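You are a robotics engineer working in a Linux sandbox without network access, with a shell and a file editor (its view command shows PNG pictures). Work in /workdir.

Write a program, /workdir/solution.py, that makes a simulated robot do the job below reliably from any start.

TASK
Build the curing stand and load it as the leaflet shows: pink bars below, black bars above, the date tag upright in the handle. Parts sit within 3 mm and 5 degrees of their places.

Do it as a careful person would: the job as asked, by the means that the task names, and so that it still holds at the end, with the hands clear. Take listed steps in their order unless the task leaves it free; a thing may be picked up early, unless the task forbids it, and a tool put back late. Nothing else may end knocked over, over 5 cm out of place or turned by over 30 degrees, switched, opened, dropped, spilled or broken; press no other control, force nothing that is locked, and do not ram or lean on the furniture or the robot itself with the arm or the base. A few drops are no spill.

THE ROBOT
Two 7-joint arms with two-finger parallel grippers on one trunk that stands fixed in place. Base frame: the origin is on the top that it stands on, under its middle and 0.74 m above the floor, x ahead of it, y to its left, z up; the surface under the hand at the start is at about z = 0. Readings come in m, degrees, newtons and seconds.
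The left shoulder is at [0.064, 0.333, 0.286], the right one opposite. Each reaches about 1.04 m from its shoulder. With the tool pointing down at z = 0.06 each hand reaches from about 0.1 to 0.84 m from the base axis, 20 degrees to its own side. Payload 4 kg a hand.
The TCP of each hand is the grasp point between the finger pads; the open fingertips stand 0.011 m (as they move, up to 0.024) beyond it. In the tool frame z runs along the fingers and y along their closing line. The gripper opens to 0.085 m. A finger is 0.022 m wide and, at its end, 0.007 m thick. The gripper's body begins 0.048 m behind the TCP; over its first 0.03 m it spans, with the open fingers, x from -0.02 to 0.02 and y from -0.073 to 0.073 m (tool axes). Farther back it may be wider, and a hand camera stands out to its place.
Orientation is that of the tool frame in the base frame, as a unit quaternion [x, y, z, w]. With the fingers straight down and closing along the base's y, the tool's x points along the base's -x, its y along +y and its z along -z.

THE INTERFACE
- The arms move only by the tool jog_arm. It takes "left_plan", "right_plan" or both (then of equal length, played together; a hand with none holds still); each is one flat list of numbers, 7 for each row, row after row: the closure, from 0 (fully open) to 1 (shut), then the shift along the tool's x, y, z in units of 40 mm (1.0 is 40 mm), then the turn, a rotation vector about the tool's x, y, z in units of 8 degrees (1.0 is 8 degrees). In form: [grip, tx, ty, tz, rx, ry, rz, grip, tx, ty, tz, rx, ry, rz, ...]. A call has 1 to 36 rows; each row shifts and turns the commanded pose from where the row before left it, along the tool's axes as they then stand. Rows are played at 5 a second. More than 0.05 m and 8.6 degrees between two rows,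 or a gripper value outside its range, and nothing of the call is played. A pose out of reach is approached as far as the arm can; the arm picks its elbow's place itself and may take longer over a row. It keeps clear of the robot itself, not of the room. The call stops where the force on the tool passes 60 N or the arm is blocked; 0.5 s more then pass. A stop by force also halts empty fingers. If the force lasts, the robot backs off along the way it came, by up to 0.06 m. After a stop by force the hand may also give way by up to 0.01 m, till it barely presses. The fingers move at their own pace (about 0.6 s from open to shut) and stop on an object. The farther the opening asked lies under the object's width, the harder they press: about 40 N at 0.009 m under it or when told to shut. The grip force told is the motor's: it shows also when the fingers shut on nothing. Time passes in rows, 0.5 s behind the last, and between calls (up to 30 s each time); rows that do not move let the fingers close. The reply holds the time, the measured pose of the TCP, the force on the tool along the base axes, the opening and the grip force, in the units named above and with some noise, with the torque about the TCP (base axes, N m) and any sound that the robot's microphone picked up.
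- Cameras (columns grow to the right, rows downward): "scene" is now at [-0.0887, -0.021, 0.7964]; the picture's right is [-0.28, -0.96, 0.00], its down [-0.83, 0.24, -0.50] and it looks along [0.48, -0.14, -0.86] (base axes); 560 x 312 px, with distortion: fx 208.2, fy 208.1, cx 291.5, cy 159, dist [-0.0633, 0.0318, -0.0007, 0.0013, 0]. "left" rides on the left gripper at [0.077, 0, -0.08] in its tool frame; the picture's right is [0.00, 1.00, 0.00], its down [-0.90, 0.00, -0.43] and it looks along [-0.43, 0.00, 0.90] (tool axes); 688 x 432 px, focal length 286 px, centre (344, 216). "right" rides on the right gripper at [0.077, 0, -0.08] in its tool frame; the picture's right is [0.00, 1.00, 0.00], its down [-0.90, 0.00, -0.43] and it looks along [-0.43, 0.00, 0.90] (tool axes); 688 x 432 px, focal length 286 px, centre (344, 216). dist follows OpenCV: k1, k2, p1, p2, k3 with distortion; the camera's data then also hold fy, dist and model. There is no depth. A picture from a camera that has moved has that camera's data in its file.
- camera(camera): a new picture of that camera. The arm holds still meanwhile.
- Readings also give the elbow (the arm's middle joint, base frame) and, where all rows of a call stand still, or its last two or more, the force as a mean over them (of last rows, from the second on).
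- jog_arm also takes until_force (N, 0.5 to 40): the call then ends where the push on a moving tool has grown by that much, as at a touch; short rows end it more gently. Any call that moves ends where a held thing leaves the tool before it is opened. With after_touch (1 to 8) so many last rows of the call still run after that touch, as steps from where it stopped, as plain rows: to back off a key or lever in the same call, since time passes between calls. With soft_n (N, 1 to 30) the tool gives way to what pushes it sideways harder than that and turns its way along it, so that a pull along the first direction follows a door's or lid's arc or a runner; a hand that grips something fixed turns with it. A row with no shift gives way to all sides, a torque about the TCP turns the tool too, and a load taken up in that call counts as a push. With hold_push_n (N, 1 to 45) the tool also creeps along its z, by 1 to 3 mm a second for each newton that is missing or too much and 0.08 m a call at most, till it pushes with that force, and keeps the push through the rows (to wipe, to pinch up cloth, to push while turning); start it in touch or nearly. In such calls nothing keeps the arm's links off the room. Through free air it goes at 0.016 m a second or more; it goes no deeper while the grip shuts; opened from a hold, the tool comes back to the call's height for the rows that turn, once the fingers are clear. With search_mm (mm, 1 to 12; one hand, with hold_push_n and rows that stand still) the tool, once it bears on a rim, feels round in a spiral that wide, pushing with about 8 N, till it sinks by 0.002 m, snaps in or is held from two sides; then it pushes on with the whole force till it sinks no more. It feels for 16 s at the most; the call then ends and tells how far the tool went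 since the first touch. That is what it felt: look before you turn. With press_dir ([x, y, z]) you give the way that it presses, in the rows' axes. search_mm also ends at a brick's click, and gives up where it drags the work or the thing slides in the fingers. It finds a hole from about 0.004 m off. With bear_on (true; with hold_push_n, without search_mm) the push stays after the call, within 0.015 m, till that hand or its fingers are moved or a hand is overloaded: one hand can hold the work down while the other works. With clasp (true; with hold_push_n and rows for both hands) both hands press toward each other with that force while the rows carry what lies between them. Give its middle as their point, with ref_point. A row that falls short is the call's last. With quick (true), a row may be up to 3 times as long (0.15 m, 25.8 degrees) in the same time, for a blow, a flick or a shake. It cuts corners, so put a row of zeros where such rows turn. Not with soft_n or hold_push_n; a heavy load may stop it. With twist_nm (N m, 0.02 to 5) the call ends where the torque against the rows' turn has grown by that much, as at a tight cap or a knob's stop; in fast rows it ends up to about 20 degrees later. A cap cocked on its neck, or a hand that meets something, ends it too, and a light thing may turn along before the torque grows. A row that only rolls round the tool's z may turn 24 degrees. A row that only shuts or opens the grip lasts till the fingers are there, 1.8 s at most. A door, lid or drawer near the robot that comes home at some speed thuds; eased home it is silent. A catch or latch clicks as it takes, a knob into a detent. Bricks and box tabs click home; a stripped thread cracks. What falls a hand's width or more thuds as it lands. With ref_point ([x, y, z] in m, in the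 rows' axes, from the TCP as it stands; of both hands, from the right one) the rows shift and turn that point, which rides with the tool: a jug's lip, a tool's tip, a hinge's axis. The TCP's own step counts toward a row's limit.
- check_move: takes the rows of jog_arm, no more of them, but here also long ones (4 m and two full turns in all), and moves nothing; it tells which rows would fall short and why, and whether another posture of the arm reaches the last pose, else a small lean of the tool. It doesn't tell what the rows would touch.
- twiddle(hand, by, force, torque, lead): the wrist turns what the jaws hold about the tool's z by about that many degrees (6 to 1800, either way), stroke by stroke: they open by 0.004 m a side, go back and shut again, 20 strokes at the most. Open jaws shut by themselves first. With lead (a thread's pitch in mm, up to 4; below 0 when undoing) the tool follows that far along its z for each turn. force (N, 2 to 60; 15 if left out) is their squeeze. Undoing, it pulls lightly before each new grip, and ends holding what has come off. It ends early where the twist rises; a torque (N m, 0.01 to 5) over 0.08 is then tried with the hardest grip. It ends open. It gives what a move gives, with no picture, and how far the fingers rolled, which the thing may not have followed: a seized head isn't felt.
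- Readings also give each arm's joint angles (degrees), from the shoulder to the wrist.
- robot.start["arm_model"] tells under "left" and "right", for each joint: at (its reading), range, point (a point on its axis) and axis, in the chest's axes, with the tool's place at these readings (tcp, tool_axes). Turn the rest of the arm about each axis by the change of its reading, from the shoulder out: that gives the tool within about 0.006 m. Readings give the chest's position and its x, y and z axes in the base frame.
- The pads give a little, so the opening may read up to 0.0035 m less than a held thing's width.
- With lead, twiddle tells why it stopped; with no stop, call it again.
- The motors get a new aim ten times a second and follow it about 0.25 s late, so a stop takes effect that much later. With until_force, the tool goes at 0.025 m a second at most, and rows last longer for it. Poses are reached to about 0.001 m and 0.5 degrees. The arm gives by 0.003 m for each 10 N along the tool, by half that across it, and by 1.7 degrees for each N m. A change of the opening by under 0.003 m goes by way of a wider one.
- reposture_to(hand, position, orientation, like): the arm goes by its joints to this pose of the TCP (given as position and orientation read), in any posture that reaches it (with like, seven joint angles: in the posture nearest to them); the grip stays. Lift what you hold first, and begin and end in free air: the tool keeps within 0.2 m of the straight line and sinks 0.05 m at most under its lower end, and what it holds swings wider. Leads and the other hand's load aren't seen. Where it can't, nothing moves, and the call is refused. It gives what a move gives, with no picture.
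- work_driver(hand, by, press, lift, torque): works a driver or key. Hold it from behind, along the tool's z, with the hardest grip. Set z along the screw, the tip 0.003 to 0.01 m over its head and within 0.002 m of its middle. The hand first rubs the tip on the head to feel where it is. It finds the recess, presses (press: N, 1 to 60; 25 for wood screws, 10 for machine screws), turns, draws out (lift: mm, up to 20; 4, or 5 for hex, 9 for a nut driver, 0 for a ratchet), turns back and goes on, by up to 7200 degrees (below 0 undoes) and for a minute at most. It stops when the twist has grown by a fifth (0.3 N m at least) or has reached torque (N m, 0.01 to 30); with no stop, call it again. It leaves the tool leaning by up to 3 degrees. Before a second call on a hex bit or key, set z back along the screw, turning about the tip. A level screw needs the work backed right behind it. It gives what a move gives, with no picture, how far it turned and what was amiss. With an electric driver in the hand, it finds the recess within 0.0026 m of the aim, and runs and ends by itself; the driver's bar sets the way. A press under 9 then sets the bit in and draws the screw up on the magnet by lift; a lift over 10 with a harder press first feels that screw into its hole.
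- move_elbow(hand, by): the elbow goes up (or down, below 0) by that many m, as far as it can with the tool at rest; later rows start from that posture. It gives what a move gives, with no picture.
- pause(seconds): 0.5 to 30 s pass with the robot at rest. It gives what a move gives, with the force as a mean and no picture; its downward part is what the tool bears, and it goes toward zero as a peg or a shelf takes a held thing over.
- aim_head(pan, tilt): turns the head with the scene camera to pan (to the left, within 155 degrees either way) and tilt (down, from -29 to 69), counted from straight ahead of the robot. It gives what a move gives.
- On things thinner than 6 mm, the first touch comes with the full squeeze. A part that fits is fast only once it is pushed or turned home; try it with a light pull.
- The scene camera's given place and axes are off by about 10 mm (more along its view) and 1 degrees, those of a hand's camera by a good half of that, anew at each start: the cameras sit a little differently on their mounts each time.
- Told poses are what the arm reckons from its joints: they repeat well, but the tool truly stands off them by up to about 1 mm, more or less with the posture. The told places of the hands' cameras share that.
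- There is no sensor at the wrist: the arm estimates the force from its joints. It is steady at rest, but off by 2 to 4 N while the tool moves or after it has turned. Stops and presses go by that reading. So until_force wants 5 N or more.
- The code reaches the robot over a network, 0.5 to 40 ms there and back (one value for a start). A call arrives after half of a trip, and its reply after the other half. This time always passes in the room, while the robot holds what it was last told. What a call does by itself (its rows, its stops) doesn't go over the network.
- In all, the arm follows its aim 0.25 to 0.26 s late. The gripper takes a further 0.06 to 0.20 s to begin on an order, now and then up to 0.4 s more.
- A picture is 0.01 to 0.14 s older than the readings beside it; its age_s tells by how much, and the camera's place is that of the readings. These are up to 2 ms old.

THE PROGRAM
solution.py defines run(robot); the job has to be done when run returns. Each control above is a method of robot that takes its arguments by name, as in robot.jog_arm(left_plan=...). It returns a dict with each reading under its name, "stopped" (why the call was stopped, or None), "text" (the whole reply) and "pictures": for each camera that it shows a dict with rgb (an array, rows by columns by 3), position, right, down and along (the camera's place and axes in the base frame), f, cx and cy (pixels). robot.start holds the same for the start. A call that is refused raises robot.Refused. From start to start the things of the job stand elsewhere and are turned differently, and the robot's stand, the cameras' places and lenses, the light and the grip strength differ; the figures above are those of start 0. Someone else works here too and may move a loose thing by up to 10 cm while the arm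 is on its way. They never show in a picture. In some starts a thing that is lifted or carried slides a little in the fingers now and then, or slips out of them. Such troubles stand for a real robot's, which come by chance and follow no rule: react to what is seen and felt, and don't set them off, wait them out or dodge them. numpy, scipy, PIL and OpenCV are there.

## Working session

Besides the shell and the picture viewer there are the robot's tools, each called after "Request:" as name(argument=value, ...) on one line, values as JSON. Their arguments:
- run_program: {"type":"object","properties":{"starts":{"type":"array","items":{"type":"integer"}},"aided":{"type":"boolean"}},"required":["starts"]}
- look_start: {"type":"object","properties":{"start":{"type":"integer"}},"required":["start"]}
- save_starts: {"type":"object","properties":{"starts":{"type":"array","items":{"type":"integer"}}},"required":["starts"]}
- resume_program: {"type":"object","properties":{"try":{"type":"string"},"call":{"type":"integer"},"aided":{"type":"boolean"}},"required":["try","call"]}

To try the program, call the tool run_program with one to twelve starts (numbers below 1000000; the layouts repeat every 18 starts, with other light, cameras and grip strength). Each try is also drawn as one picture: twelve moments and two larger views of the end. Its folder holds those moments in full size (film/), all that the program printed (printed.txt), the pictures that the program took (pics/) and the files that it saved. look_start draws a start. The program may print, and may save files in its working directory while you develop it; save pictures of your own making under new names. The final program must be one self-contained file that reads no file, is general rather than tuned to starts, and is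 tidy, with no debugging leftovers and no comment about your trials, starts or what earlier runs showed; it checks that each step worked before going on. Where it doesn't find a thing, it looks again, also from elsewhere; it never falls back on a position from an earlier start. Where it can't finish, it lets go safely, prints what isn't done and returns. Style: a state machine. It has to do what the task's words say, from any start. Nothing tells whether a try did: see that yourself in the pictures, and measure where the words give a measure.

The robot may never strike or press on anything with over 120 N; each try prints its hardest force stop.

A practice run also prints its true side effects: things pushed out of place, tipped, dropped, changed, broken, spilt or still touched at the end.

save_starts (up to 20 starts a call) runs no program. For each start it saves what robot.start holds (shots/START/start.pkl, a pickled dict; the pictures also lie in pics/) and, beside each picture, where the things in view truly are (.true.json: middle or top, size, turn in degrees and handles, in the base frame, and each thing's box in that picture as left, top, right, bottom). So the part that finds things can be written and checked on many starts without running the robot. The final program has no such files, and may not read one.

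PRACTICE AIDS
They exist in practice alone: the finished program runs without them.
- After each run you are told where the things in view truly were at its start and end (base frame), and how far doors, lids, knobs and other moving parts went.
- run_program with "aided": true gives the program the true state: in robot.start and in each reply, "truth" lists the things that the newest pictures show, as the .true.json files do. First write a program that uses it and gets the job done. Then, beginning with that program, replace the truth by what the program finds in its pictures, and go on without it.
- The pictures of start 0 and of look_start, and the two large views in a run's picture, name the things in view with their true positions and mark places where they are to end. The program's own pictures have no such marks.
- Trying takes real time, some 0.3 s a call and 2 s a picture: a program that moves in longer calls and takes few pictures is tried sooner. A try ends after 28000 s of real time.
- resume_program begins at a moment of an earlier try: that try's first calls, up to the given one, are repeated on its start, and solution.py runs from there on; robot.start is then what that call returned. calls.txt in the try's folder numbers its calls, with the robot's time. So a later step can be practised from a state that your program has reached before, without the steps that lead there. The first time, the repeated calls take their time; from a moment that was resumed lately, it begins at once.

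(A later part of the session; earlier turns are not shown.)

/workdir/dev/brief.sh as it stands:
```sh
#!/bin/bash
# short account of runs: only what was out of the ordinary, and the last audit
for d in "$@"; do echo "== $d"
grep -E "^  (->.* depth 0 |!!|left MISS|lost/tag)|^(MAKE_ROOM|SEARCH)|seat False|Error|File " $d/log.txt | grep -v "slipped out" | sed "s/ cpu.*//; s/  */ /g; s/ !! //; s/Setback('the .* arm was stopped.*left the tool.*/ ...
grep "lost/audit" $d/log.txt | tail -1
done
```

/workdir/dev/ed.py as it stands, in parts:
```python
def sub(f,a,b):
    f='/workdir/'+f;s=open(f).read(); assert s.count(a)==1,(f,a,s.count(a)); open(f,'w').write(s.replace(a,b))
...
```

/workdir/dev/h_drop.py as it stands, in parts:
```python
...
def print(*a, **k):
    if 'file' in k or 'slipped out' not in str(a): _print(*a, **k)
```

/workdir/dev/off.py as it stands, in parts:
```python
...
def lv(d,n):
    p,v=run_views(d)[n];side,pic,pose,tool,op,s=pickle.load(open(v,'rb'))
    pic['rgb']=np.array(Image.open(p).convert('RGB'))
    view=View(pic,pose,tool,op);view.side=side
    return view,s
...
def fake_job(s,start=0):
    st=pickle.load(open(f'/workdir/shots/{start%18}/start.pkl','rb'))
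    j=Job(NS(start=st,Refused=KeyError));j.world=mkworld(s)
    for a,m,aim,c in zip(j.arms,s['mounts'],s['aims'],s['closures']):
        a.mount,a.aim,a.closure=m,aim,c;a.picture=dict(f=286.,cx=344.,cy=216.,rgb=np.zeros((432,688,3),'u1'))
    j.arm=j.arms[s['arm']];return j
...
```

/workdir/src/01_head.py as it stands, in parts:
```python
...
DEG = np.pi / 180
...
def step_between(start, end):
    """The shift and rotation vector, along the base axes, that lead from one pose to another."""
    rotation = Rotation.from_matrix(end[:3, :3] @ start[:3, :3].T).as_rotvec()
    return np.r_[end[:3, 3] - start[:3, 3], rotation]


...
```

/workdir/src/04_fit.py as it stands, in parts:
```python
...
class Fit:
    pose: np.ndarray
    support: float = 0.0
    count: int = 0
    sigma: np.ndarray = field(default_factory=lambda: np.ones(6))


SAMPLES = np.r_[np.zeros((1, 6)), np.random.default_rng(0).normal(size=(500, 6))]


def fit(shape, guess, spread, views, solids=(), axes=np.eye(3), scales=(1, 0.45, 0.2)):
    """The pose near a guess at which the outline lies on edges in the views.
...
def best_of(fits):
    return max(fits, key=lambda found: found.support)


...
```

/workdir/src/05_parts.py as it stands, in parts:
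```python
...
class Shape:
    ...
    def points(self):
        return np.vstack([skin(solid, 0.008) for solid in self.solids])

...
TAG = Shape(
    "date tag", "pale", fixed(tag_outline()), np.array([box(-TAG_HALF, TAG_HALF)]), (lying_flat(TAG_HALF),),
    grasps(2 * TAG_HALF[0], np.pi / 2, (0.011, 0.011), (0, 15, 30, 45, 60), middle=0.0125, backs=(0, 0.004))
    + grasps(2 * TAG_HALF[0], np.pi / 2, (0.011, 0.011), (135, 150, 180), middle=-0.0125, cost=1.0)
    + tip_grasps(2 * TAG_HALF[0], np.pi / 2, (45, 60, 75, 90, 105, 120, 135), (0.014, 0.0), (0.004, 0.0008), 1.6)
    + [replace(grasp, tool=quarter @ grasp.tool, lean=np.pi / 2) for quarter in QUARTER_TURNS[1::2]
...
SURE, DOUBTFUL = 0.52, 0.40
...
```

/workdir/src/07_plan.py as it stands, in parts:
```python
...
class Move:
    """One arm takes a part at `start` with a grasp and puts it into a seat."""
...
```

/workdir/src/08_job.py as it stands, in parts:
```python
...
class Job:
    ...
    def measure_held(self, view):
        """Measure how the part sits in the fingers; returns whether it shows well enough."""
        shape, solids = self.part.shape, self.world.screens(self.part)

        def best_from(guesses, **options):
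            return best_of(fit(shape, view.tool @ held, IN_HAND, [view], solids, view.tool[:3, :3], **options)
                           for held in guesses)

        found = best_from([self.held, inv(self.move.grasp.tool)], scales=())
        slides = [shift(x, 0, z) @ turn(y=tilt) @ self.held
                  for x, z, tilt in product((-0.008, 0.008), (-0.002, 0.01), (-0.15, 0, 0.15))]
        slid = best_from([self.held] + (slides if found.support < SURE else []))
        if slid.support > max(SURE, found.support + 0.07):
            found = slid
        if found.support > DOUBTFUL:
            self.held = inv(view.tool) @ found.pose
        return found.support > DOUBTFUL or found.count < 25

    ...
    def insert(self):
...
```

```bash
cd /workdir && cat src/06_arm.py src/07_plan.py
```

```text
# ------------------------------------------------------------------------------- the arms

PARKING = 60 * DEG
# Room to leave under a hand that travels, and on top of that for a part that may slide in the fingers.
HEADROOM, SLIDE_ROOM = 0.016, 0.030
# How far a route may be pulled toward the shoulder, and whether midway (1) or nearer to its end.
DETOURS = (*product((0.0, 0.06, -0.06, 0.12, -0.12, 0.2), [1]), *product((0.06, 0.12, 0.2), [2.2]))


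class Relief:
    """A height map of everything that a hand has to stay out of."""

    CELL, LOW, SHAPE = 0.002, np.array([-0.3, -1.0]), (650, 1000)
    MARGINS = (0.002, 0.004, 0.006, 0.010, 0.016)

    def __init__(self, solids, headroom=HEADROOM):
        self.headroom, self.grown = headroom, {0: np.zeros(self.SHAPE, np.float32)}
        for corners in solids:
            self.add(corners)

    def add(self, corners):
        """Raise the map to the top of a box, which may be tilted or sheared."""
        cells = np.round((corners[:, :2] - self.LOW) / self.CELL).astype(np.int32)
        low, high = np.clip([cells.min(0), cells.max(0) + 1], 0, np.subtract(self.SHAPE, 1)).astype(np.int32)
        window = self.grown[0][low[0]:high[0] + 1, low[1]:high[1] + 1]
        top = cv2.fillConvexPoly(np.zeros_like(window), cv2.convexHull((cells - low)[:, ::-1].copy()), float(corners[:, 2].max()))
        for normal in unit(inv(corners[(4, 2, 1), :] - corners[0]).T):
            if 0.1 < abs(normal[2]) < 0.999:
                normal, (x, y) = normal * np.sign(normal[2]), np.ogrid[low[0]:high[0] + 1, low[1]:high[1] + 1]
                reach = (corners @ normal).max() + 0.0005 - self.LOW @ normal[:2]
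                top = np.minimum(top, (reach - self.CELL * (normal[0] * x + normal[1] * y)) / normal[2])
        window[:] = np.maximum(window, top)

    def height(self, points, margin=0.0):
        """The greatest height within `margin` of each point."""
        cells = round(margin / self.CELL)
        if cells not in self.grown:
            squares, cross = int(0.42 * cells + 0.2), cv2.getStructuringElement(cv2.MORPH_CROSS, (3, 3))
            self.grown[cells] = cv2.dilate(cv2.dilate(self.grown[0], np.ones((2 * squares + 1,) * 2)), cross,
                                           iterations=cells - squares)
        return View.read(self.grown[cells], ((points[..., :2] - self.LOW) / self.CELL)[..., ::-1])

    def distance(self, points, level):
        """How far each point is from the nearest thing that stands higher than `level`."""
        cells = cv2.distanceTransform((self.grown[0] < level).astype(np.uint8), cv2.DIST_L2, 5)
        return self.CELL * View.read(cells, ((points[..., :2] - self.LOW) / self.CELL)[..., ::-1])

    def clear(self, points, margin, above=0.001):
        return (points[..., 2] - self.height(points, margin)).min(-1) >= above

    def rise(self, points, margin):
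        """How far each set of points has to go up to travel safely."""
        return np.maximum((self.height(points, margin) - points[..., 2]).max(-1) + self.headroom, 0.0)

    def room(self, points):
        """The widest of the margins that each set of points keeps."""
        room, keeps = np.zeros(len(points)), np.ones(len(points), bool)
        for margin in self.MARGINS:
            keeps[keeps] = self.clear(points[keeps], margin)
            room[keeps] = margin
        return room


class Arm:
    """One arm with its gripper and camera."""

    def __init__(self, robot, side, readings):
        self.robot, self.side, self.readings = robot, side, readings
        self.outward = 1 if side == "left" else -1
        model = robot.start["arm_model"][side]
        base, shoulder, _, elbow, _, wrist, _ = np.array(model["point"]) + readings["chest position"]
        self.shoulder = np.r_[base[:2], shoulder[2]]
        tcp = np.add(model["tcp"], readings["chest position"])
        self.links = norm(elbow - shoulder), norm(wrist - elbow), norm(tcp - wrist)
        self.aim = self.tool()
        self.closure = 0.0
        self.mount, self.picture = CAMERA_MOUNT, None

    def sense(self, name):
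        return np.array(self.readings[f"{self.side}_{name}"], float)

    def tool(self):
        return make_pose(Rotation.from_quat(self.sense("orientation")).as_matrix(), self.sense("position"))

    def width(self):
        return float(self.sense("grip_width"))

    def look(self):
        picture = self.picture = self.robot.camera(camera=self.side)["pictures"][self.side]
        tool = make_pose((camera_pose(picture) @ inv(CAMERA_MOUNT))[:3, :3], self.sense("position"))
        return View(picture, tool @ self.mount, tool, self.width())

    # kinematics, with the elbow up

    def posture(self, tools):
        """Joint angles for tool poses, each counted about its link's forward axis."""
        upper, fore, hand = self.links
        wrist = tools[..., :3, 3] - hand * tools[..., :3, 2] - self.shoulder
        azimuth = np.arctan2(wrist[..., 1], wrist[..., 0])
        bend = np.arccos(np.clip(((wrist ** 2).sum(-1) - upper ** 2 - fore ** 2) / (2 * upper * fore), -1, 1))
        lean = (np.arctan2(norm(wrist[..., :2], axis=-1), wrist[..., 2])
                - np.arctan2(fore * np.sin(bend), upper + fore * np.cos(bend)))
        forearm = Rotation.from_euler("ZY", np.stack([azimuth, lean + bend], -1)).as_matrix()
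        rest = np.swapaxes(forearm, -1, -2) @ tools[..., :3, :3] @ np.diag([-1.0, -1.0, 1.0])
        return np.stack([azimuth, lean, 0 * lean, bend, np.arctan2(rest[..., 1, 2], rest[..., 0, 2]),
                         np.arccos(np.clip(rest[..., 2, 2], -1, 1)),
                         np.arctan2(rest[..., 2, 1], -rest[..., 2, 0])], -1)

    def slack(self, tools):
        """How far the joints stay from where they get into trouble; below 0 is out of reach."""
        azimuth, lean, _, bend, swing, pitch, roll = np.moveaxis(self.posture(tools), -1, 0) / DEG
        return DEG * np.min([125 - np.abs(azimuth), 95 - lean, bend - 18, 143.5 - bend, 125 - np.abs(swing),
                             pitch - 14, 114 - pitch, 150 - np.abs(roll)], 0)

    def stiffness(self, tools):
        """Above 0 where the upper arm stands so upright that the elbow may wander off sideways."""
        return np.maximum(1 - self.posture(tools)[..., 1] / (12 * DEG), 0)

    def leaned(self, tool):
        """A camera station, swung outward about the ground under it till the upper arm leans forward."""
        ground = shift(*tool[:2, 3])
        axis = np.cross(UP, unit((tool[:3, 3] - self.shoulder) * (1, 1, 0)))
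        tools = np.array([ground @ turn(*angle * axis) @ inv(ground) @ tool for angle in span(0, 24 * DEG, 3 * DEG)])
        return tools[np.argmin(self.stiffness(tools) + 10 * (self.slack(tools) < 0))]

    def forearm_points(self, tools):
        """Points along the underside of the forearm."""
        azimuth, lean = np.moveaxis(self.posture(tools)[..., :2], -1, 0)
        elbow = self.shoulder + self.links[0] * np.stack(
            [np.sin(lean) * np.cos(azimuth), np.sin(lean) * np.sin(azimuth), np.cos(lean)], -1)
        wrist = tools[..., :3, 3] - self.links[2] * tools[..., :3, 2]
        return wrist[..., None, :] + np.linspace(0, 1, 12)[:, None] * (elbow - wrist)[..., None, :] - 0.06 * UP

    def polar(self, tool):
        """A tool pose as azimuth, radius and height about the shoulder, tilt and roll."""
        x, y = tool[:2, 3] - self.shoulder[:2]
        azimuth = np.arctan2(y, x)
        local = turn(z=-azimuth) @ tool
        axis = np.cross(-UP, local[:3, 2])
        tilt = unit(axis) * np.arctan2(norm(axis), -local[2, 2])
        return np.array([azimuth, np.hypot(x, y), tool[2, 3], *tilt[:2], heading(turn(*-tilt) @ local)])

    def from_polar(self, azimuth, radius, height, tilt_x, tilt_y, roll):
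        return (shift(*self.shoulder[:2]) @ turn(z=azimuth) @ shift(radius, 0, height)
                @ turn(tilt_x, tilt_y) @ turn(z=roll) @ TOOL_DOWN)

    def sweep(self, start, goal, pull, skew):
        """Close tool poses on an arc about the shoulder, pulled in most where `skew` puts its middle."""
        first, last, shares = self.polar(start), self.polar(goal), np.linspace(0, 1, 200)
        knots = first + shares[:, None] * (last - first)
        knots[:, 1] -= pull * np.sin(np.pi * shares ** skew) * min(1.0, 2 * abs(last[0] - first[0]))
        steps = np.abs(np.diff(knots, axis=0))
        marks = np.r_[0, np.cumsum(np.maximum(np.hypot(steps[:, 0] * knots[1:, 1], steps[:, 1]) / 0.02,
                                              (steps[:, 0] + norm(steps[:, 3:], axis=1)) / (5 * DEG)) + 1e-9)]
        chosen = np.searchsorted(marks, np.linspace(0, marks[-1], int(marks[-1]) + 2))
        return np.array([self.from_polar(*knot) for knot in knots[chosen]])

    def routes(self, start, goal, relief, points, margin):
        """Ways from above the start to above the goal, low and round tall things: a cost and tool poses."""
        least_slack = min(self.slack(start), 0) - 2 * DEG
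        for pull, skew in DETOURS:
            tools = self.sweep(start, goal, pull, skew)
            ramps = 0.02 * np.maximum(np.abs(np.subtract.outer(range(len(tools)), range(len(tools)))) - 1, 0)
            needs = (tools[:, 2, 3] + relief.rise(place(tools, points), margin) - ramps).max(1)
            heights = np.minimum(np.maximum.accumulate(needs), np.maximum.accumulate(needs[::-1])[::-1])
            for extra in (0.0, 0.05, 0.1):
                tools[:, 2, 3] = heights + extra
                if (heights.max() + extra < 0.5 and self.slack(tools).min() > least_slack
                        and relief.clear(self.forearm_points(tools), 0.05).all()):
                    yield heights.mean() + extra + 0.3 * abs(pull) + 0.2 * self.stiffness(tools).mean(), tools
                    break

    # motion

    def rows(self, legs, stride=0.04):
        """Rows of jog_arm along lists of poses, none longer than `stride`, with a halt after each."""
        rows, previous = [], self.aim
        for leg in legs:
            knots = [previous, *leg]
            costs = [max(np.divide(gap(a, b), (stride, 8 * DEG))) + 1e-9 for a, b in zip(knots, knots[1:])]
            marks = np.r_[0, np.cumsum(costs)]
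            for mark in np.linspace(0, marks[-1], int(marks[-1]) + 2)[1:] if marks[-1] > 1e-4 else ():
                k = min(np.searchsorted(marks, mark), len(costs)) - 1
                pose = nudge(knots[k], min((mark - marks[k]) / costs[k], 1.0) * step_between(knots[k], knots[k + 1]))
                step = step_between(np.eye(4), inv(previous) @ pose)
                rows.append([self.closure, *step[:3] / 0.04, *step[3:] / (8 * DEG)])
                previous = pose
            rows += self.still(1)
        return rows

    def jog(self, rows, **options):
        """Play rows; returns why they were stopped, or None."""
        for first in range(0, len(rows), 36):
            batch = rows[first:first + 36]
            reply = self.robot.jog_arm(**{f"{self.side}_plan": [float(v) for v in np.ravel(batch)]}, **options)
            self.readings.update(reply)
            if reply["stopped"]:
                self.aim = self.tool()
                return reply["stopped"]
            for row in np.array(batch):
                self.aim = self.aim @ shift(*0.04 * row[1:4]) @ turn(*8 * DEG * row[4:])
        return None

    def still(self, count=2):
        return [[self.closure, 0, 0, 0, 0, 0, 0]] * count

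    def follow(self, *legs, stride=0.04):
        """Move along lists of poses through free air and make sure of having arrived."""
        goal = legs[-1][-1]
        for _ in range(3):
            stopped = self.jog(self.rows(legs, stride) + self.still(1))
            if stopped:
                raise Setback(f"the {self.side} arm was stopped: {stopped}")
            distance, angle = gap(self.tool(), goal)
            if distance < 0.003 and angle < 1.2 * DEG:
                return
            self.aim, legs = self.tool(), [[goal]]
        raise Setback(f"the {self.side} arm fell short by {1000 * distance:.0f} mm, {angle / DEG:.0f} degrees")

    def lower(self, goal, stride, force, halts=(), slant=UP):
        """Go down a slant to a goal until the tool is pushed back; returns why it stopped, or None.

        At the halts, heights over the goal, the tool's offset from its aim is read and made up for.
        The arm ignores steps under a millimetre, so that trim goes with the next step down.
        """
        offsets = [step_between(self.aim, self.tool())]
        for height in (*halts, 0.0):
            end = nudge(shift(z=height) @ goal, -np.mean(offsets[-3:], 0))
            first = shift(*slant / slant[2] * max(self.aim[2, 3] - 0.002 - end[2, 3], 0.0)) @ end
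            stopped = self.jog(self.rows([[first, end]], stride), until_force=force)
            if stopped:
                return stopped
            offsets.append(step_between(self.aim, self.tool()))
        return None

    def rub(self, way, push):
        """Press down and slide along a level way, step by step, until the tool sinks or is held back."""
        start = self.tool()
        for share in span(0, 1, 0.015 / norm(way))[1:]:
            self.aim = self.tool()
            goal = shift(*share * way[:2], self.aim[2, 3] - start[2, 3]) @ start
            stopped = self.jog(self.rows([[goal]], 0.004), hold_push_n=push, press_dir=(-self.aim[2, :3]).tolist())
            if stopped or start[2, 3] - self.tool()[2, 3] > 0.007 or norm(self.sense("wrist_force")[:2]) > 2.5 * push:
                break
        self.aim = self.tool()

    def set_opening(self, opening):
        self.closure = float(np.clip(1 - opening / FULL_OPENING, 0, 1))
        self.jog(self.still(3))

    def reposture(self, tool):
        """Go to a tool pose by the joints, and end with the elbow up."""
        like = self.posture(tool) / DEG * np.array([-1, 1, 1, 1, 1, 1, 1])
        like[::2] *= self.outward
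        self.readings.update(self.robot.reposture_to(
            hand=self.side, position=tool[:3, 3].tolist(),
            orientation=Rotation.from_matrix(tool[:3, :3]).as_quat().tolist(), like=like.tolist()))
        self.aim = self.tool()

    def raise_elbow(self):
        """Undo the sideways drift of the elbow that comes with turning the hand."""
        _, lean, swivel = self.sense("joint angles")[:3]
        if abs(swivel) > 35 and lean > 12:
            self.readings.update(self.robot.move_elbow(hand=self.side, by=0.2))

    def tangled(self):
        """Whether the elbow has wandered so far that the arm no longer moves as planned."""
        _, lean, swivel = self.sense("joint angles")[:3]
        return lean < 0 or abs(swivel) > 60

    def withdraw(self):
        """Draw the hand back, high over the table, to where the arm can change its posture."""
        raised = self.aim = self.tool()
        raised = shift(z=max(0.33 - raised[2, 3], 0.0)) @ raised
        nearer = shift(x=min(0.42 - raised[0, 3], 0.0)) @ raised
        self.jog(self.rows([[raised, nearer, make_pose(raised[:3, :3], (0.38, 0.36 * self.outward, 0.38))]]))
        if self.tool()[2, 3] < 0.3:
            raise Setback(f"the {self.side} hand does not come up")

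    def home(self):
        return self.from_polar(PARKING * self.outward, 0.42, 0.33, 0, 0, 0)

    def partner_solids(self):
        """The space that the other arm takes up at home."""
        return carry(shift(self.shoulder[0], -self.shoulder[1]) @ turn(z=-PARKING * self.outward),
                     np.array([box((-0.06, -0.06, 0), (0.4, 0.06, 1.0)), box((0.33, -0.09, 0), (0.53, 0.09, 1.0))]))

    def airspace(self, world, carried=None):
        """What the hand travels above; a blanket covers parts that may have been moved."""
        slide = 0.0 if carried is None else SLIDE_ROOM
        blanket = box((TABLE_X[0], TABLE_Y[0], 0), (TABLE_X[1], TABLE_Y[1], (0.15 if world.lost() else 0.095) - slide))
        return Relief([*world.solids([carried]), *self.partner_solids(), place(world.site, blanket)], HEADROOM + slide)


# ------------------------------------------------------------------------------- planning

@dataclass(eq=False)
class Move:
    """One arm takes a part at `start` with a grasp and puts it into a seat."""
    cost: float
    part: Part
    arm: Arm
    grasp: Grasp
    start: np.ndarray
    seat: Seat = None


@dataclass(eq=False)
class Drag:
    """One arm sets its shut fingertips on a part or behind it, at the pose `tool`, and moves along `way`."""
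    cost: float
    arm: Arm
    on_top: bool
    tool: np.ndarray
    way: np.ndarray


def press(yaw, lean, bearing):
    """The shut hand, leaning toward a bearing, with the low part of its fingertips on the origin."""
    tool = turn(z=bearing) @ turn(y=lean) @ turn(z=yaw - bearing) @ TOOL_DOWN
    tips = place(tool, grid((-0.011, 0.011), (-0.007, 0.007), [tip_reach(0)]))
    x, y, _ = np.average(tips, 0, np.exp(-tips[:, 2] / 0.004))
    return Grasp(shift(-x, -y, -tips[:, 2].min()) @ tool, 0.0, lean, 1.5 * lean)


PRESSES = [press(yaw, lean, bearing) for yaw in np.arange(12) * np.pi / 6 for lean in DEG * np.array([0, 12, 25, 42])
           for bearing in np.arange(12 if lean else 1) * np.pi / 6]


def cheapest_first(moves):
    return sorted(filter(None, moves), key=lambda move: move.cost)


def tight_opening(grasp):
    return round(min(grasp.width + 0.008, FULL_OPENING), 4)


def way_out(tools):
    """The steepest direction in which open fingers can leave a part without brushing it."""
    closing = tools[..., :3, 1]
    return unit(UP - closing[..., 2:] * closing)


def awkwardness(arm, tools, grasp, relief, doubt=1.0):
    """For each tool pose, a cost for little room and strained joints; infinite if it won't do."""
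    slack = np.minimum(arm.slack(tools), arm.slack(shift(z=0.08) @ tools))
    costs = np.where((slack > 0) & (tools[:, 2, 2] < 0.02), 1.5 * np.exp(-np.abs(slack) / (5 * DEG)), np.inf)
    fine = np.isfinite(costs)
    if fine.any():
        tools, opening = tools[fine], tight_opening(grasp)
        room = relief.room(hand_in_place(tools, opening))
        room *= relief.clear(place(tools, skin(finger_solids(grasp.width)[0], 0.02)), 0, 0.0005)
        room *= relief.clear(arm.forearm_points(tools), 0.05)
        costs[fine] += np.where(room > 0, doubt * np.interp(room, relief.MARGINS, (4, 1.4, 0.6, 0.2, 0)), np.inf)
        costs[fine] += 7 * np.maximum(norm(tools[:, :2, 3] - arm.shoulder[:2], axis=1) - 0.52, 0)
        costs[fine] += 0.25 * arm.stiffness(shift(z=0.1) @ tools)
    return costs


class Planner:
    """Chooses arm, grasp and seat for one part, by way of a spot to regrasp it if need be."""

    def __init__(self, world, arms, part, failures, without=()):
        self.world, self.arms, self.part, self.shape, self.failures = world, arms, part, part.shape, failures
        self.solids = world.solids([part, *without])
        self.reliefs = {arm: Relief(self.solids + arm.partner_solids()) for arm in arms}
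        self.airspaces = {arm: (arm.airspace(world), arm.airspace(world, part)) for arm in arms}

    def squared(self, pose):
        """The pose, but for a lying post rolled so that its y axis is level."""
        if self.shape is not POST or abs(pose[2, 2]) > 0.95:
            return pose
        level = unit(np.cross(UP, pose[:3, 2]))
        return make_pose(np.c_[np.cross(level, pose[:3, 2]), level, pose[:3, 2]], pose[:3, 3])

    def picks(self, pose):
        """The ways to take the part at a pose, one for each arm and grasp, cheapest first."""
        pose = self.squared(pose)
        starts, moves = pose @ np.array(self.shape.symmetries), []
        burden = 40 * overlap(place(shift(z=0.02) @ pose, self.shape.points), self.solids)
        for arm, grasp in product(self.arms, self.shape.grasps):
            tools = starts @ grasp.tool
            tilts = np.abs(tools[:, 2, 1])
            costs = np.where(tilts < 0.8, awkwardness(arm, tools, grasp, self.reliefs[arm]) + 10 * tilts ** 2, np.inf)
            for _ in range(2 if tilts[costs.argmin()] > 0.1 else 0):
                tools[:, :3, 3] += 0.025 * way_out(tools)
                costs[np.isinf(awkwardness(arm, tools, grasp, self.reliefs[arm]))] = np.inf
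            if np.isfinite(costs.min()):
                cost = costs.min() + burden + grasp.cost + 1.5 * self.failures[self.part, arm, grasp]
                moves.append(Move(cost, self.part, arm, grasp, starts[costs.argmin()]))
        return cheapest_first(moves)

    def deliveries(self, picks, seats):
        """The moves from the picks to the seats that the hand has room for, cheapest first."""
        goals, moves = np.reshape([seat.pose for seat in seats], (-1, 4, 4)), []
        risks = 4 * self.world.brink(goals[:, :3, 3])
        for pick in picks if seats else ():
            costs = awkwardness(pick.arm, goals @ pick.grasp.tool, pick.grasp, self.reliefs[pick.arm],
                                0.15 if seats[0].depth else 1.0)
            moves += [replace(pick, cost=pick.cost + costs[k] + risks[k], seat=seats[k]) for k in np.nonzero(np.isfinite(costs))[0]]
        return cheapest_first(moves)

    def passable(self, move):
        """Whether the arm has a way to the part, and with the part to the seat."""
        arm, tool, (empty, laden) = move.arm, move.grasp.tool, self.airspaces[move.arm]
        load = full_hand(self.shape, move.grasp.width, inv(tool))
        return (any(arm.routes(move.start @ tool, move.seat.pose @ tool, laden, load, 0.004))
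                and any(arm.routes(arm.aim, move.start @ tool, empty, empty_hand(), 0.004)))

    def first_passable(self, moves):
        return next(filter(self.passable, moves[:40]), None)

    def blindness(self, move):
        """The share of the part that other things hide from the camera just before it goes in."""
        raised = shift(z=move.seat.depth + 0.008) @ move.seat.pose
        eye = (raised @ move.grasp.tool @ CAMERA_MOUNT)[:3, 3]
        return hidden(eye, place(raised, self.shape.points[::5]), self.solids).mean()

    def variants(self, seats):
        """The seats that nothing lies on, in every way round that keeps the part's top up."""
        relief = Relief(self.solids)
        return [Seat(seat.shape, seat.host, seat.offset @ symmetry, seat.depth) for seat in seats
                if relief.clear(place(shift(z=seat.depth + 0.003) @ seat.pose, self.shape.points), 0)
                for symmetry in self.shape.symmetries if symmetry[2, 2] > 0]

    def spots(self, rest):
        """Seats on open, even ground, for the part in one of its resting poses."""
        world, relief = self.world, Relief(self.solids)
        local = grid(span(-0.32, 0.08, 0.02), span(-0.52, 0.52, 0.02))
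        off_edge = (np.abs(local - BOARD_MIDDLE) - BOARD_HALF).max(1)
        radius = norm(place(rest, self.shape.points)[:, :2], axis=1).max()
        points = place(world.site, np.c_[local, BOARD_TOP * (off_edge < 0)])
        room = relief.distance(points, BOARD_TOP + 0.002) - radius
        reach = np.min([np.abs(norm(points[:, :2] - arm.shoulder[:2], axis=1) - 0.42) for arm in self.arms], 0)
        usable = (np.abs(off_edge) > radius) & (room > 0.012) & (points[:, 0] > 0.13)
        merit = np.where(usable, np.minimum(room, 0.07) - 0.25 * reach - 0.05 * world.brink(points), -np.inf)
        seats = []
        for _ in range(10):
            if np.isfinite(merit.max()):
                point = points[merit.argmax()]
                merit[norm(points - point, axis=1) < 0.09] = -np.inf
                seats += [Seat(self.shape, world.lower, inv(world.lower.pose) @ shift(*point) @ turn(z=yaw) @ rest, 0.0)
                          for yaw in np.arange(12) * np.pi / 6]
        return seats

    def plan(self, pose, seats, stages=0):
        """The first move on the way to one of the seats, with so many regrasps; or None."""
        picks = self.picks(pose)
        if stages == 0:
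            moves = self.deliveries([pick for pick in picks if pick.grasp.lean < self.shape.steepest][:24], seats)
            return self.first_passable(cheapest_first(
                replace(move, cost=move.cost + 3 * self.blindness(move)) for move in moves[:60]))
        moves = cheapest_first(move for stations in self.stations(upright=stages == 1)
                               for move in self.deliveries(picks, stations))
        tried, plans = Counter(), []
        for move in moves:
            attitude = tuple(np.round(move.seat.pose[:3, :3], 1).ravel())
            if len(plans) < 4 and tried[attitude] < 2 and not tried[move.seat] and not tried[attitude, move.arm, move.grasp]:
                tried[attitude, move.arm, move.grasp] += 1
                if self.passable(move):
                    tried.update([attitude, move.seat])
                    onward = next(filter(None, (self.plan(move.seat.pose, seats, more) for more in range(stages))), None)
                    plans += [replace(move, cost=move.cost + onward.cost)] if onward else []
        return cheapest_first(plans)[0] if plans else None

    def toward_seat(self, stages):
        return self.plan(self.part.pose, self.variants(self.world.next_seats()), stages)

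    def aside(self, picks, poses, distance):
        """The cheapest move that sets the part down at a distance from some poses; or None."""
        for seats in self.stations(upright=True) + self.stations(upright=False):
            seats = [seat for seat in seats if all(gap(seat.pose, pose)[0] > distance for pose in poses)]
            move = self.first_passable(self.deliveries(picks, seats))
            if move:
                return move
        return None

    def stations(self, upright):
        """Groups of places where the part can be let go of and taken anew."""
        racks = self.variants([rack for rack in self.world.racks if rack.shape is self.shape])
        first, last = self.shape.rests[0][2][0], self.shape.rests[-1][2][0]
        if upright:
            return [racks if self.shape in (POST, TAG) else self.spots(first)]
        return [self.spots(last), self.spots(last @ turn(z=np.pi))]

    def slides(self, pose):
        """For each level direction that leads the part to more open ground, a cost and the best way."""
        relief, core, slides = Relief(self.solids), place(pose, self.shape.core), []
        x, y = pose[:2, np.argmax(np.ptp(self.shape.solids[0], axis=0) * norm(pose[:2, :3], axis=0))]
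        sunk = max((relief.height(core) - core[:, 2]).max(), 0.002) + 0.002

        def confinement(way):
            ground = relief.height(core + way)
            room = relief.distance(place(pose, self.shape.points) + way, ground.max() + 0.004).min()
            return 70 * max(0.035 - room, 0) + 60 * min(np.ptp(ground), 0.01) + 3 * self.world.peril(core + way).mean()

        present = confinement(np.zeros(3))
        for yaw in np.r_[heading(self.world.site) + np.arange(12) * np.pi / 6, np.arctan2(y, x) + np.arange(4) * np.pi / 2]:
            ways = span(0, 0.4, 0.01)[:, None] * turn(z=yaw)[:3, 0]
            ways = ways[np.minimum.accumulate(relief.clear(core + ways[:, None], 0, -sunk))][3::2]
            costs = np.array([confinement(way) for way in ways])
            costs = np.where(costs < present - 0.5, costs + 6 * norm(ways, axis=1), np.inf)
            slides += [(costs.min(), ways[costs.argmin()])] if np.isfinite(costs).any() else []
        return slides

    def touches(self, pose):
        """Where the fingertips can bear to move the part: whether on top, a point, and the slides from there."""
        corners, slides = self.shape.solids[0], self.slides(pose)
        middle = place(pose, corners).mean(0)
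        surface = place(pose, np.vstack([skin(solid, 0.003) for solid in self.shape.solids]))
        offsets = grid(*[(0, 0.3 * size, -0.3 * size) if size > 0.04 else (0,) for size in np.ptp(corners, axis=0)])
        for offset in offsets @ pose[:3, :3].T:
            x, y, _ = middle + offset
            top = surface[norm(surface[:, :2] - (x, y), axis=1) < 0.008, 2].max()
            yield True, (x, y, top), [(cost + 25 * offset @ unit(way), way) for cost, way in slides]
        for cost, way in slides:
            in_line = surface[np.abs((surface - middle) @ np.cross(unit(way), UP)) < 0.012]
            x, y, _ = middle + unit(way) * (((in_line - middle) @ unit(way)).min() - 0.02)
            yield False, (x, y, min(in_line[:, 2].max() - 0.006, in_line[:, 2].min() + 0.018)), [(cost, way + 0.015 * unit(way))]

    def drag(self):
        """The cheapest way to shift the part out into the open, or as far toward it as a hand can; or None."""
        pose, drags = self.squared(self.part.pose), []
        poses, leans = np.array([hand.tool for hand in PRESSES]), np.array([hand.cost for hand in PRESSES])
        itself = Relief(carry(pose, self.shape.solids))
        for arm, (on_top, point, slides) in product(self.arms, self.touches(pose)):
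            tools, relief = shift(*point) @ poses, self.reliefs[arm]
            firsts = (1.5 + 3 * leans if on_top else leans) + awkwardness(arm, tools, PRESSES[0], relief, 0.3)
            firsts[~itself.clear(place(tools, hand_points(0.0)), 0, -0.003)] = np.inf
            for cost, way in slides:
                going = np.argsort(firsts)[:min(np.isfinite(firsts).sum(), 50)]
                for share in span(0, 1, 0.015 / norm(way))[1:]:
                    going = going[np.isfinite(awkwardness(arm, shift(*share * way) @ tools[going], PRESSES[0], relief))]
                    if len(going) and share * norm(way) > 0.025:
                        drags.append(Drag(cost + firsts[going[0]] + 12 * (1 - share) * norm(way), arm, on_top, tools[going[0]], share * way))
        return next((drag for drag in cheapest_first(drags)[:40]
                     if any(drag.arm.routes(drag.arm.aim, drag.tool, self.airspaces[drag.arm][0], empty_hand(), 0.004))), None)
```

```bash
cd /workdir && cat dev/log.py dev/h_drop.py dev/b2.sh dev/mkres.sh dev/t_z.py dev/off.py dev/build.sh; ls dev; ls runs | tail -20
```

```text
# ---- dev logging
import pickle, time, traceback, os
np.set_printoptions(precision=2, suppress=True, linewidth=200)
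_LOG = open('log.txt', 'w'); _N = [0, 0]; _JOB = [None]
def L(*a):
    print(*a, file=_LOG, flush=True)
def _mm(step): return np.r_[1000 * step[:3], step[3:] / DEG]
class _Robot:
    def __init__(s, r): s._r = r; s.start = r.start; s.Refused = r.Refused
    def __getattr__(s, n):
        f = getattr(s._r, n)
        def g(**k):
            r = f(**k); _N[0] += 1
            sd = 'left' if 'left_plan' in k or k.get('hand') == 'left' else 'right'
            if n == 'camera' and r.get('truth'): pickle.dump(r['truth'], open('t%03d.pkl' % _N[0], 'wb'))
            if n != 'camera':
                o = {a: b for a, b in k.items() if not a.endswith('plan') and a not in ('position', 'orientation', 'like', 'hand')}
                L('   #%d %.0fs %s %s rows=%d %s p=%s F=%s w=%.1f g=%.0f J=%s%s' % (_N[0], r['t'], n, sd[0], len(k.get(sd + '_plan', [])) // 7, o or '', 1000 * np.array(r[sd + '_position']), np.round(r[sd + '_wrist_force']), 1000 * r[sd + '_grip_width'], r[sd + '_grip_force'], np.round(r[sd + '_joint angles']).astype(int), ' STOP ' + str(r['stopped'])[:100] if r['stopped'] else ''))
                known = ('stopped in', 'right joints allow', 'left joints allow', 't:', 'left_', 'right_', 'chest', 'head ', 'pictures')
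                extra = [l for l in r['text'].splitlines() if not l.startswith(known)]
                if extra: L('      text', extra)
            return r
        return g
def _snap(job):
    w = job.world
    if w is None: return None
    return dict(site=w.site, lower=w.lower.pose, parts=[(p.pose, p.lost, w.seats.index(p.seat) if p.seat else None) for p in w.parts],
                part=w.parts.index(job.part) if job.part in w.parts else None, held=job.held, mounts=[a.mount for a in job.arms],
                aims=[a.aim for a in job.arms], closures=[a.closure for a in job.arms], arm=job.arms.index(job.arm) if job.arm else None)
_look = Arm.look
def _lk(self):
    v = _look(self); _N[1] += 1
    pic = {k: x for k, x in v.picture.items() if k != 'rgb'}
    pickle.dump((self.side, pic, v.pose, v.tool, v.opening, _snap(_JOB[0])), open('v%03d.pkl' % _N[0], 'wb'))
    v.num = _N[0]; L('   #%d look' % _N[0], self.side)
    return v
Arm.look = _lk
_fit = fit
def fit(shape, guess, spread, views, solids=(), axes=np.eye(3), **k):
    f = _fit(shape, guess, spread, views, solids, axes, **k)
    if len(views) == 1 and not k.get('scales'):
        st = step_between(guess, f.pose); st = np.r_[st[:3] @ axes, st[3:] @ axes]
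        L('      fit' + ('0' if k else ''), shape.name, 's=%.2f n=%d' % (f.support, f.count), 'd', _mm(st), 'sig', _mm(f.sigma), 'at', 1000 * f.pose[:3, 3])
    return f
def _wrap(name):
    f = getattr(Job, name)
    def g(self):
        t0 = time.process_time(); L('%s (#%d)' % (name.upper(), _N[0]))
        pickle.dump(_snap(self), open('s%03d.pkl' % _N[0], 'wb')) if name == 'choose' else None
        try: r = f(self)
        except Exception as e:
            L('  !!', repr(e)); raise
        if name in ('choose', 'make_room') and r is State.APPROACH:
            m = self.move; L('  ->', self.part.shape.name, self.world.parts.index(self.part), m.arm.side, 'cost %.1f lean %.0f width %.0f depth %.0f' % (m.cost, m.grasp.lean / DEG, 1000 * m.grasp.width, 1000 * m.seat.depth), 'from', 1000 * m.start[:3, 3], 'to', 1000 * m.seat.pose[:3, 3], 'cpu %.1f' % (time.process_time() - t0))
        if name == 'make_room' and r is State.DRAG:
            m = self.pull; L('  !! drag', self.part.shape.name, m.arm.side, 'top' if m.on_top else 'behind', 'cost %.1f' % m.cost, 'at', np.round(1000 * m.tool[:3, 3]), 'z', m.tool[:3, 2], 'by', np.round(1000 * m.way), 'cpu %.1f' % (time.process_time() - t0))
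        if name in ('survey', 'search', 'inspect', 'examine'):
            L('  lost', [p.shape.name for p in self.world.lost()], 'cpu %.1f' % (time.process_time() - t0))
        if name == 'check' and self.move.seat.depth: L('  seat', bool(self.part.seat), 'lost', self.part.lost)
        if name == 'inspect' and self.world.parts[1].seat: L('  lost/tag top %.1f' % (1000 * (inv(self.world.seats[-1].pose) @ self.world.parts[1].pose @ shift(z=TAG_HALF[2]))[1, 3]))
        if name == 'insert' and r is not State.RELEASE: L('  left MISS')
        if name == 'inspect': L('  lost/audit', ' '.join('%s%s%.1f/%.1f' % (p.shape.name[:2], '' if p.seat else '!', *np.divide(min(q.miss(p.pose) for q in self.world.seats if q.shape is p.shape), (0.001, DEG))) for p in self.world.uncovered(self.world.known()) if p.seat or norm((p.pose - self.world.site)[:2, 3]) < 0.16))
        if name == 'check' and self.world.lost(): L('  lost', [p.shape.name for p in self.world.lost()])
        return r
    setattr(Job, name, g)
for _s in State:
    if _s is not State.DONE: _wrap(_s.name.lower())
def run(robot):
    _JOB[0] = job = Job(_Robot(robot))
    try: job.run()
    except Exception:
        L(traceback.format_exc()); raise
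_jog = Arm.jog
def _jg(self, rows, **o):
    before = self.aim
    r = _jog(self, rows, **o)
    if r is None and o: L('      err', _mm(step_between(self.aim, self.tool())))
    return r
Arm.jog = _jg
_holds = Seat.holds
def _hd(self, pose, **k):
    j = _JOB[0]
    if j and j.held is not None and j.move and self is j.move.seat:
        L('  left', _mm(step_between(self.pose, pose)), 'tool dz %.1f' % (1000 * (j.arm.tool()[2, 3] - j.goal[2, 3])))
    return _holds(self, pose, **k)
Seat.holds = _hd
_mh = Job.measure_held
def _mhl(self, view):
    before = self.held; r = _mh(self, view); st = step_between(before, self.held)
    if norm(st[:3]) > 0.003 or norm(st[3:]) > 3 * DEG or not r: L('  !! held', self.part.shape.name, r, '#%d' % _N[0], np.round(_mm(st), 1))
    return r
Job.measure_held = _mhl
_sus = World.suspect
def _susl(self, shape, views):
    p = _sus(self, shape, views); L('  !! suspect', shape.name, '#%d' % _N[0], None if p is None else np.round(1000 * p[:3, 3])); return p
World.suspect = _susl
_rec = World.recognise
def _recl(self, shape, found):
    if _JOB[0].surveyed: L('  !! found', shape.name, '%.2f' % found.support, np.round(1000 * found.pose[:3, 3]), 'up', np.round(found.pose[2, :3], 2))
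    _rec(self, shape, found)
World.recognise = _recl

# ---- dev: let go of parts on the way
import json
_R = [None]; _DROPS = Counter(); _TRUTH = [None]
_ODDS = {'pink bar': (0.5, 1), 'post': (0.6, 1), 'upper deck': (0.6, 1), 'black bar': (0.6, 1), 'date tag': (1.0, 2)}
_carry = Job.carry
def _dropping(self):
    if _R[0] is None: _R[0] = np.random.default_rng(int(1e6 * abs(self.world.site[0, 3])) % 100000)
    rng = _R[0]; odds, most = _ODDS[self.part.shape.name]
    _DROPS[self.part] += 1
    seat = self.move.seat
    if _DROPS[self.part] <= most and rng.random() < odds:
        legs = self.way(shift(z=seat.depth + 0.025) @ seat.pose @ inv(self.held))
        if legs:
            rows = [list(r) for r in self.arm.rows(legs)]
            k = int(rng.integers(2, max(len(rows) - 3, 3))); rows = rows[:k + 3]
            self.arm.closure = float(np.clip(1 - (self.move.grasp.width + 0.012) / FULL_OPENING, 0, 1))
            for r in rows[k:]: r[0] = self.arm.closure
            self.arm.jog(rows + self.arm.still(2))
            L('  !! DROP', self.part.shape.name, 'at', np.round(1000 * self.arm.tool()[:3, 3]), '#%d' % _N[0])
            self.mind_grip()
    return _carry(self)
Job.carry = _dropping
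_print = print
def print(*a, **k):
    if 'file' in k or 'slipped out' not in str(a): _print(*a, **k)
#!/bin/bash
/workdir/dev/brief.sh "$@" | sed 's/ | suspect [a-z ]* #[0-9]* None//g; s/ | suspect [a-z ]* #[0-9]* \[[^]]*\] | found/ | F/g; s/Setback(.the fingers did not get hold of the/NOHOLD/; s/ cost [0-9.]* lean/ L/; s/ width / w/; s/ depth 0//; s/\(\[[-0-9. ]*\)\]/\1]/; s/\([0-9][0-9]\)\.[0-9]*/\1/g; s/ up \[/ u[/g' | cut -c1-230 | grep -v '^$'
#!/bin/bash
# usage: [HOOK=h_x] mkres.sh RUN:CALL ...; one build that restores whichever saved state matches the resumed time
cd /workdir
T=""
for c in "$@"; do r=${c%:*}; n=${c#*:}; t=$(awk -v n=$n '$1==n{print $2}' runs/$r/calls.txt); T="$T($t,'$r',$n),"; done
cat > dev/resume.py <<EOT

def run(robot):
    _JOB[0] = job = Job(_Robot(robot))
    _, d, n = min([$T], key=lambda c: abs(c[0] - robot.start['t'])); L('RESUMED', d, n, robot.start['t'])
    s = pickle.load(open('/workdir/runs/%s/s%03d.pkl' % (d, n), 'rb')); _N[0] = n
    w = job.world = World(s['site']); w.lower.pose = s['lower']
    for p, (pose, lost, seat) in zip(w.parts, s['parts']): p.pose, p.lost, p.seat = pose, lost, None if seat is None else w.seats[seat]
    for a, m, aim, c in zip(job.arms, s['mounts'], s['aims'], s['closures']):
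        a.mount, a.aim, a.closure = m, aim, c
        a.picture = dict(f=286., cx=344., cy=216., rgb=np.zeros((432, 688, 3), 'u1'))
    job.arm = job.arms[s['arm']]; job.surveyed = True
    try: (globals().get('scenario') or (lambda j: j.run(State.CHOOSE)))(job)
    except Exception:
        L(traceback.format_exc()); raise
EOT
dev/build.sh log resume $HOOK
from off import *
d=sys.argv[1];ims=[];V=run_views(d);N=sorted(V)
for n in map(int,sys.argv[2:]):
    v,s=lv(d,n);w=mkworld(s);p=w.parts[s['part']];im=bgr(v,3)
    s2=pickle.load(open(V[N[N.index(n)+1]][1],'rb'))[-1]
    P=v.tool@s['held'] if s['held'] is not None else p.pose
    raw=crop(im.copy(),3*v.project(P[:3,3]),150,200)
    draw(im,v,p.shape,P,(),sc=3)
    if s2['held'] is not None: draw(im,v,p.shape,v.tool@s2['held'],(),(0,0,255),sc=3)
    ims+=[np.vstack([raw,crop(im,3*v.project(P[:3,3]),150,200)])]
sheet(ims,3)
import glob,pickle,json,time,sys
exec(''.join(open(f).read() for f in sorted(glob.glob('/workdir/src/*.py'))))
np.set_printoptions(precision=2,suppress=True,linewidth=200)
LOGS={int(f.split('start')[1].split('/')[0]):f for f in glob.glob('/workdir/runs/00[67]_start*/log.pkl')}
def truth(s): return json.load(open(f'/workdir/shots/{s%18}/pics/000_scene.true.json'))['things']
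def mkview(side,r,p,mount=CAMERA_MOUNT):
    tool=make_pose((camera_pose(p)@inv(CAMERA_MOUNT))[:3,:3],r[side+'_position'])
    return View(p,tool@mount,tool,r[side+'_grip_width'])
def draw(im,view,shape,pose,solids=(),col=(0,255,255),sc=1):
    px,n,_=trace(shape,pose,np.eye(3),view,solids)
    for q in px: cv2.circle(im,tuple(np.round(((q+0.5)*sc-0.5)*8).astype(int)),6,col,-1,cv2.LINE_AA,3)
def bgr(view,sc=1,gamma=1):
    im=np.array(view.picture['rgb'])[...,::-1].copy()
    if gamma!=1: im=(255*(im/255.)**gamma).astype('u1')
    return cv2.resize(im,None,fx=sc,fy=sc,interpolation=cv2.INTER_CUBIC) if sc!=1 else im
def sheet(ims,cols,fn='/workdir/pics/m.png'):
    H=max(i.shape[0] for i in ims);W=max(i.shape[1] for i in ims)
    ims=[np.pad(i,((0,H-i.shape[0]+2),(0,W-i.shape[1]+2),(0,0))) for i in ims]
    ims+=[ims[0]*0]*(-len(ims)%cols)
    cv2.imwrite(fn,np.vstack([np.hstack(ims[i:i+cols]) for i in range(0,len(ims),cols)]))
def load(s):
    site,L=pickle.load(open(LOGS[s],'rb'))
    V=[];fr=[]
    for side in ('left','right'):
        E=sorted([e for e in L if e[0]==side],key=lambda e:e[1])
        vs=[mkview(side,r,p) for sd,t,r,p in E]
        mount,frame=calibrate(vs,site);fr.append(frame)
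        for (sd,t,r,p) in E:
            v=mkview(side,r,p,mount);v.tag=sd[0]+t;V.append(v)
    return fr,V
def wire(im,view,c,col=(0,255,255),sc=1):
    q=(view.project(c)+0.5)*sc-0.5
    for i in range(8):
        for k in (1,2,4):
            if not i&k: cv2.line(im,tuple(np.round(q[i]*8).astype(int)),tuple(np.round(q[i|k]*8).astype(int)),col,1,cv2.LINE_AA,3)
from types import SimpleNamespace as NS
def fake_arms(s=0):
    st=pickle.load(open(f'/workdir/shots/{s%18}/start.pkl','rb'))
    return [Arm(NS(start=st),sd,dict(st)) for sd in ('left','right')]
from PIL import Image
def run_views(d):
    """number -> (png, pkl) of a logged run"""
    d='/workdir/runs/'+d
    vs=sorted(glob.glob(d+'/v*.pkl'),key=lambda f:int(f.split('/v')[-1][:-4]))
    ps=sorted([f for f in glob.glob(d+'/pics/*.png') if 'scene' not in f and not f.split('/')[-1].startswith('000')],key=lambda f:int(f.split('/')[-1].split('_')[0]))
    ps=ps[-len(vs):] if len(ps)>len(vs) else ps
    assert len(vs)==len(ps),(len(vs),len(ps))
    return {int(v.split('/v')[-1][:-4]):(p,v) for v,p in zip(vs,ps)}
def mkworld(s):
    w=World(s['site']);w.lower.pose=s['lower']
    for p,(pose,lost,seat) in zip(w.parts,s['parts']): p.pose,p.lost,p.seat=pose,lost,None if seat is None else w.seats[seat]
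    return w
def lv(d,n):
    p,v=run_views(d)[n];side,pic,pose,tool,op,s=pickle.load(open(v,'rb'))
    pic['rgb']=np.array(Image.open(p).convert('RGB'))
    view=View(pic,pose,tool,op);view.side=side
    return view,s
def crop(im,c,h,w=None):
    w=w or h;c=np.array(c).astype(int);im=np.pad(im,((h,h),(w,w),(0,0)));c=np.clip(c,0,[im.shape[1]-2*w,im.shape[0]-2*h])
    return im[c[1]:c[1]+2*h,c[0]:c[0]+2*w]
def fake_job(s,start=0):
    st=pickle.load(open(f'/workdir/shots/{start%18}/start.pkl','rb'))
    j=Job(NS(start=st,Refused=KeyError));j.world=mkworld(s)
    for a,m,aim,c in zip(j.arms,s['mounts'],s['aims'],s['closures']):
        a.mount,a.aim,a.closure=m,aim,c;a.picture=dict(f=286.,cx=344.,cy=216.,rgb=np.zeros((432,688,3),'u1'))
    j.arm=j.arms[s['arm']];return j
def state(d,n): return pickle.load(open('/workdir/runs/'+d+'/s%03d.pkl'%n,'rb'))
#!/bin/bash
cd /workdir
cat src/*.py > solution.py
for f in "$@"; do cat dev/$f.py >> solution.py; done
python3 -m py_compile solution.py
b2.sh
base.py
brief.sh
build.sh
cal0.py
cal7_cam.pkl
cal7_tool.pkl
dbg.py
e1.py
e2.py
e3.py
e4.py
e5.py
e6.py
e7.py
e8.py
ed.py
h_desc.py
h_drop.py
h_miss.py
h_step.py
h_tag.py
log.py
mkres.sh
mkresume.sh
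mont.py
mounts.pkl
off.py
rect0.py
resume.py
show.py
t_bias.py
t_cal.py
t_crop.py
t_det.py
t_diag.py
t_drag.py
t_geo.py
t_hand.py
t_held.py
t_inset.py
t_loc.py
t_map.py
t_plan.py
t_site.py
t_tag.py
t_tum.py
t_x.py
t_y.py
t_z.py
tum.py
vis0.py
023_start32
023_start33
023_start34
023_start35
024_start12
024_start15
024_start4
024_start8
025_start0
025_start1
025_start2
025_start3
025_start5
025_start7
026_start36
027_start5
028_start5
029_start5
030_start5
031_start4
```

```bash
cd /workdir && cat dev/ed.py && cat dev/t_held.py | head -40 && python3 - <<'E'
import sys; sys.path.insert(0,'dev')
from ed import *
sub('src/04_fit.py','''    sigma: np.ndarray = field(default_factory=lambda: np.ones(6))
''','''    sigma: np.ndarray = field(default_factory=lambda: np.ones(6))

    @property
    def merit(self):
        """The support, less for a fit that rests on few edge points."""
        return self.support * self.count / (self.count + 20)
''')
sub('src/04_fit.py','key=lambda found: found.support)','key=lambda found: found.merit)')
sub('src/08_job.py','if slid.support > max(SURE, found.support + 0.07):','if slid.support > SURE and slid.merit > found.merit + 0.06:')
E
grep -n "sigma" src/*.py; cat dev/t_x.py
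```

```text
def sub(f,a,b):
    f='/workdir/'+f;s=open(f).read(); assert s.count(a)==1,(f,a,s.count(a)); open(f,'w').write(s.replace(a,b))
def between(f,a,b,new):
    f='/workdir/'+f;s=open(f).read(); assert s.count(a)==1,(f,a,s.count(a)); i=s.index(a); j=s.index(b,i+1) if b else len(s); open(f,'w').write(s[:i]+new+s[j:])
from off import *
import re
def held_views(d):
    """(first nominal held, [views]) for each grasp"""
    out=[];cur=None
    for n in run_views(d):
        v,s=lv(d,n)
        if s is None or s['held'] is None: cur=None;continue
        if cur is None: cur=(n,s['held'],[]);out.append(cur)
        cur[2].append((n,v,s))
    return out
def regamma(v,g):
    if g!=1:
        raw=np.asarray(v.picture['rgb'],np.float32)
        v.image=cv2.GaussianBlur(255*(raw/255)**g,(0,0),0.7);v.maps={}
    return v
if __name__=='__main__':
  for d in ('017_start1','017_start3','017_start7'):
    print(d)
    for n0,held,vs in held_views(d):
        w=mkworld(vs[0][2]);part=w.parts[vs[0][2]['part']]
        if 'bar' not in part.shape.name or abs(vs[0][1].opening-0.028)>0.004: continue
        line='%4d %s %-5s'%(n0,vs[0][1].side[0],part.shape.name[:5])
        for g in (1,2.2):
            line+=' |'
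            for n,v,s in vs[:3]:
                v=regamma(v,g);w=mkworld(s);part=w.parts[s['part']];p=v.tool@held
                for k in range(2):
                    f=fit(part.shape,p,IN_HAND,[v],w.screens(part),v.tool[:3,:3]);p=f.pose
                st=step_between(held,inv(v.tool)@f.pose)
                line+=' (%5.1f %5.1f %5.1f s%2d)'%(1000*st[0],1000*st[2],st[4]/DEG,100*f.support)
        print(line)
src/04_fit.py:148:    sigma: np.ndarray = field(default_factory=lambda: np.ones(6))
from off import *
j=fake_job(state('029_start5',505),5);w=j.world;p=w.due()[0];pl=Planner(w,j.arms,p,Counter());pose=pl.squared(p.pose)
for c,pt,sl in pl.touches(pose):
    print(c,1000*place(inv(w.site),np.array([pt]))[0],[(round(float(a),1),np.round(1000*b)) for a,b in sl])
    T=shift(*pt)@PRESSES[0].tool;rel=pl.reliefs[j.arms[1]]
    for yaw in (150,180,210,270):
        Q=T@turn(z=yaw*DEG);P=hand_in_place(Q[None],0.008)[0];cl=P[:,2]-rel.height(P,0.002);i=cl.argmin();print('  ',yaw,Q[:3,0],'%.1f'%(1000*cl[i]),1000*place(inv(w.site),P[i:i+1])[0],'slack',[round(float(a.slack(Q))/DEG) for a in j.arms])
```

```bash
cd /workdir/dev && cat > t_x.py <<'E'
from off import *
d='031_start4'
for n in (901,933):
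    v,s=lv(d,n);j=fake_job(s,4);j.part=j.world.parts[s['part']];j.held=s['held'].copy()
    g=min(TAG.grasps,key=lambda g:norm(inv(g.tool)-s['held']))
    j.move=Move(0,j.part,j.arm,g,None)
    r=j.measure_held(v);st=step_between(s['held'],j.held);print(n,r,np.r_[1000*st[:3],st[3:]/DEG])
E
python3 t_x.py; cd ..; dev/b2.sh runs/031_start4 | tail -60
```

```text
901 True [-10.39  -0.     0.35  -0.03  -7.17   0.08]
933 True [-1.62 -0.09 -0.29  0.02  0.1   0.01]
== runs/031_start4
 -> date tag 1 left L 135 w50 from [306 29 11] to [422 450 11 ]
held date tag True #901 [-7.1 -0 6.4 -0 8.9 0.1]
Setback('the date tag has slid too far in the fingers')
Setback('had to put the date tag down') | S#910 | F date tag 0.82 [425 445 11] u[-0 1 0]
held date tag True #933 [-3.7 0 9.4 0 8.7 -0 ]
 seat False lost False
Setback('the date tag is not where it was') | S#964 | F date tag 0.72 [214 -179 11] u[0.02 0.96 0.3 ] |  left MISS |  left MISS |  left MISS |  left MISS |  left MISS
held date tag True #1029 [0.2 0 -1.2 0 3.6 -0.2] |  left MISS |  left MISS
Setback('the date tag does not go into its place')
Setback('had to put the date tag down') | S#1056 | found date tag 0.76 [182 -50 23] u[-0 -0.01 1 ] |  left MISS
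held date tag True #1082 [-0.8 -0.1 1.8 0.2 3.4 -0.2]
 lost/tag top -0.5
  lost/audit da1.1/1.4 bl0.8/0.9 bl1.6/0.5 bl1.1/0.1 bl0.9/0.5
```

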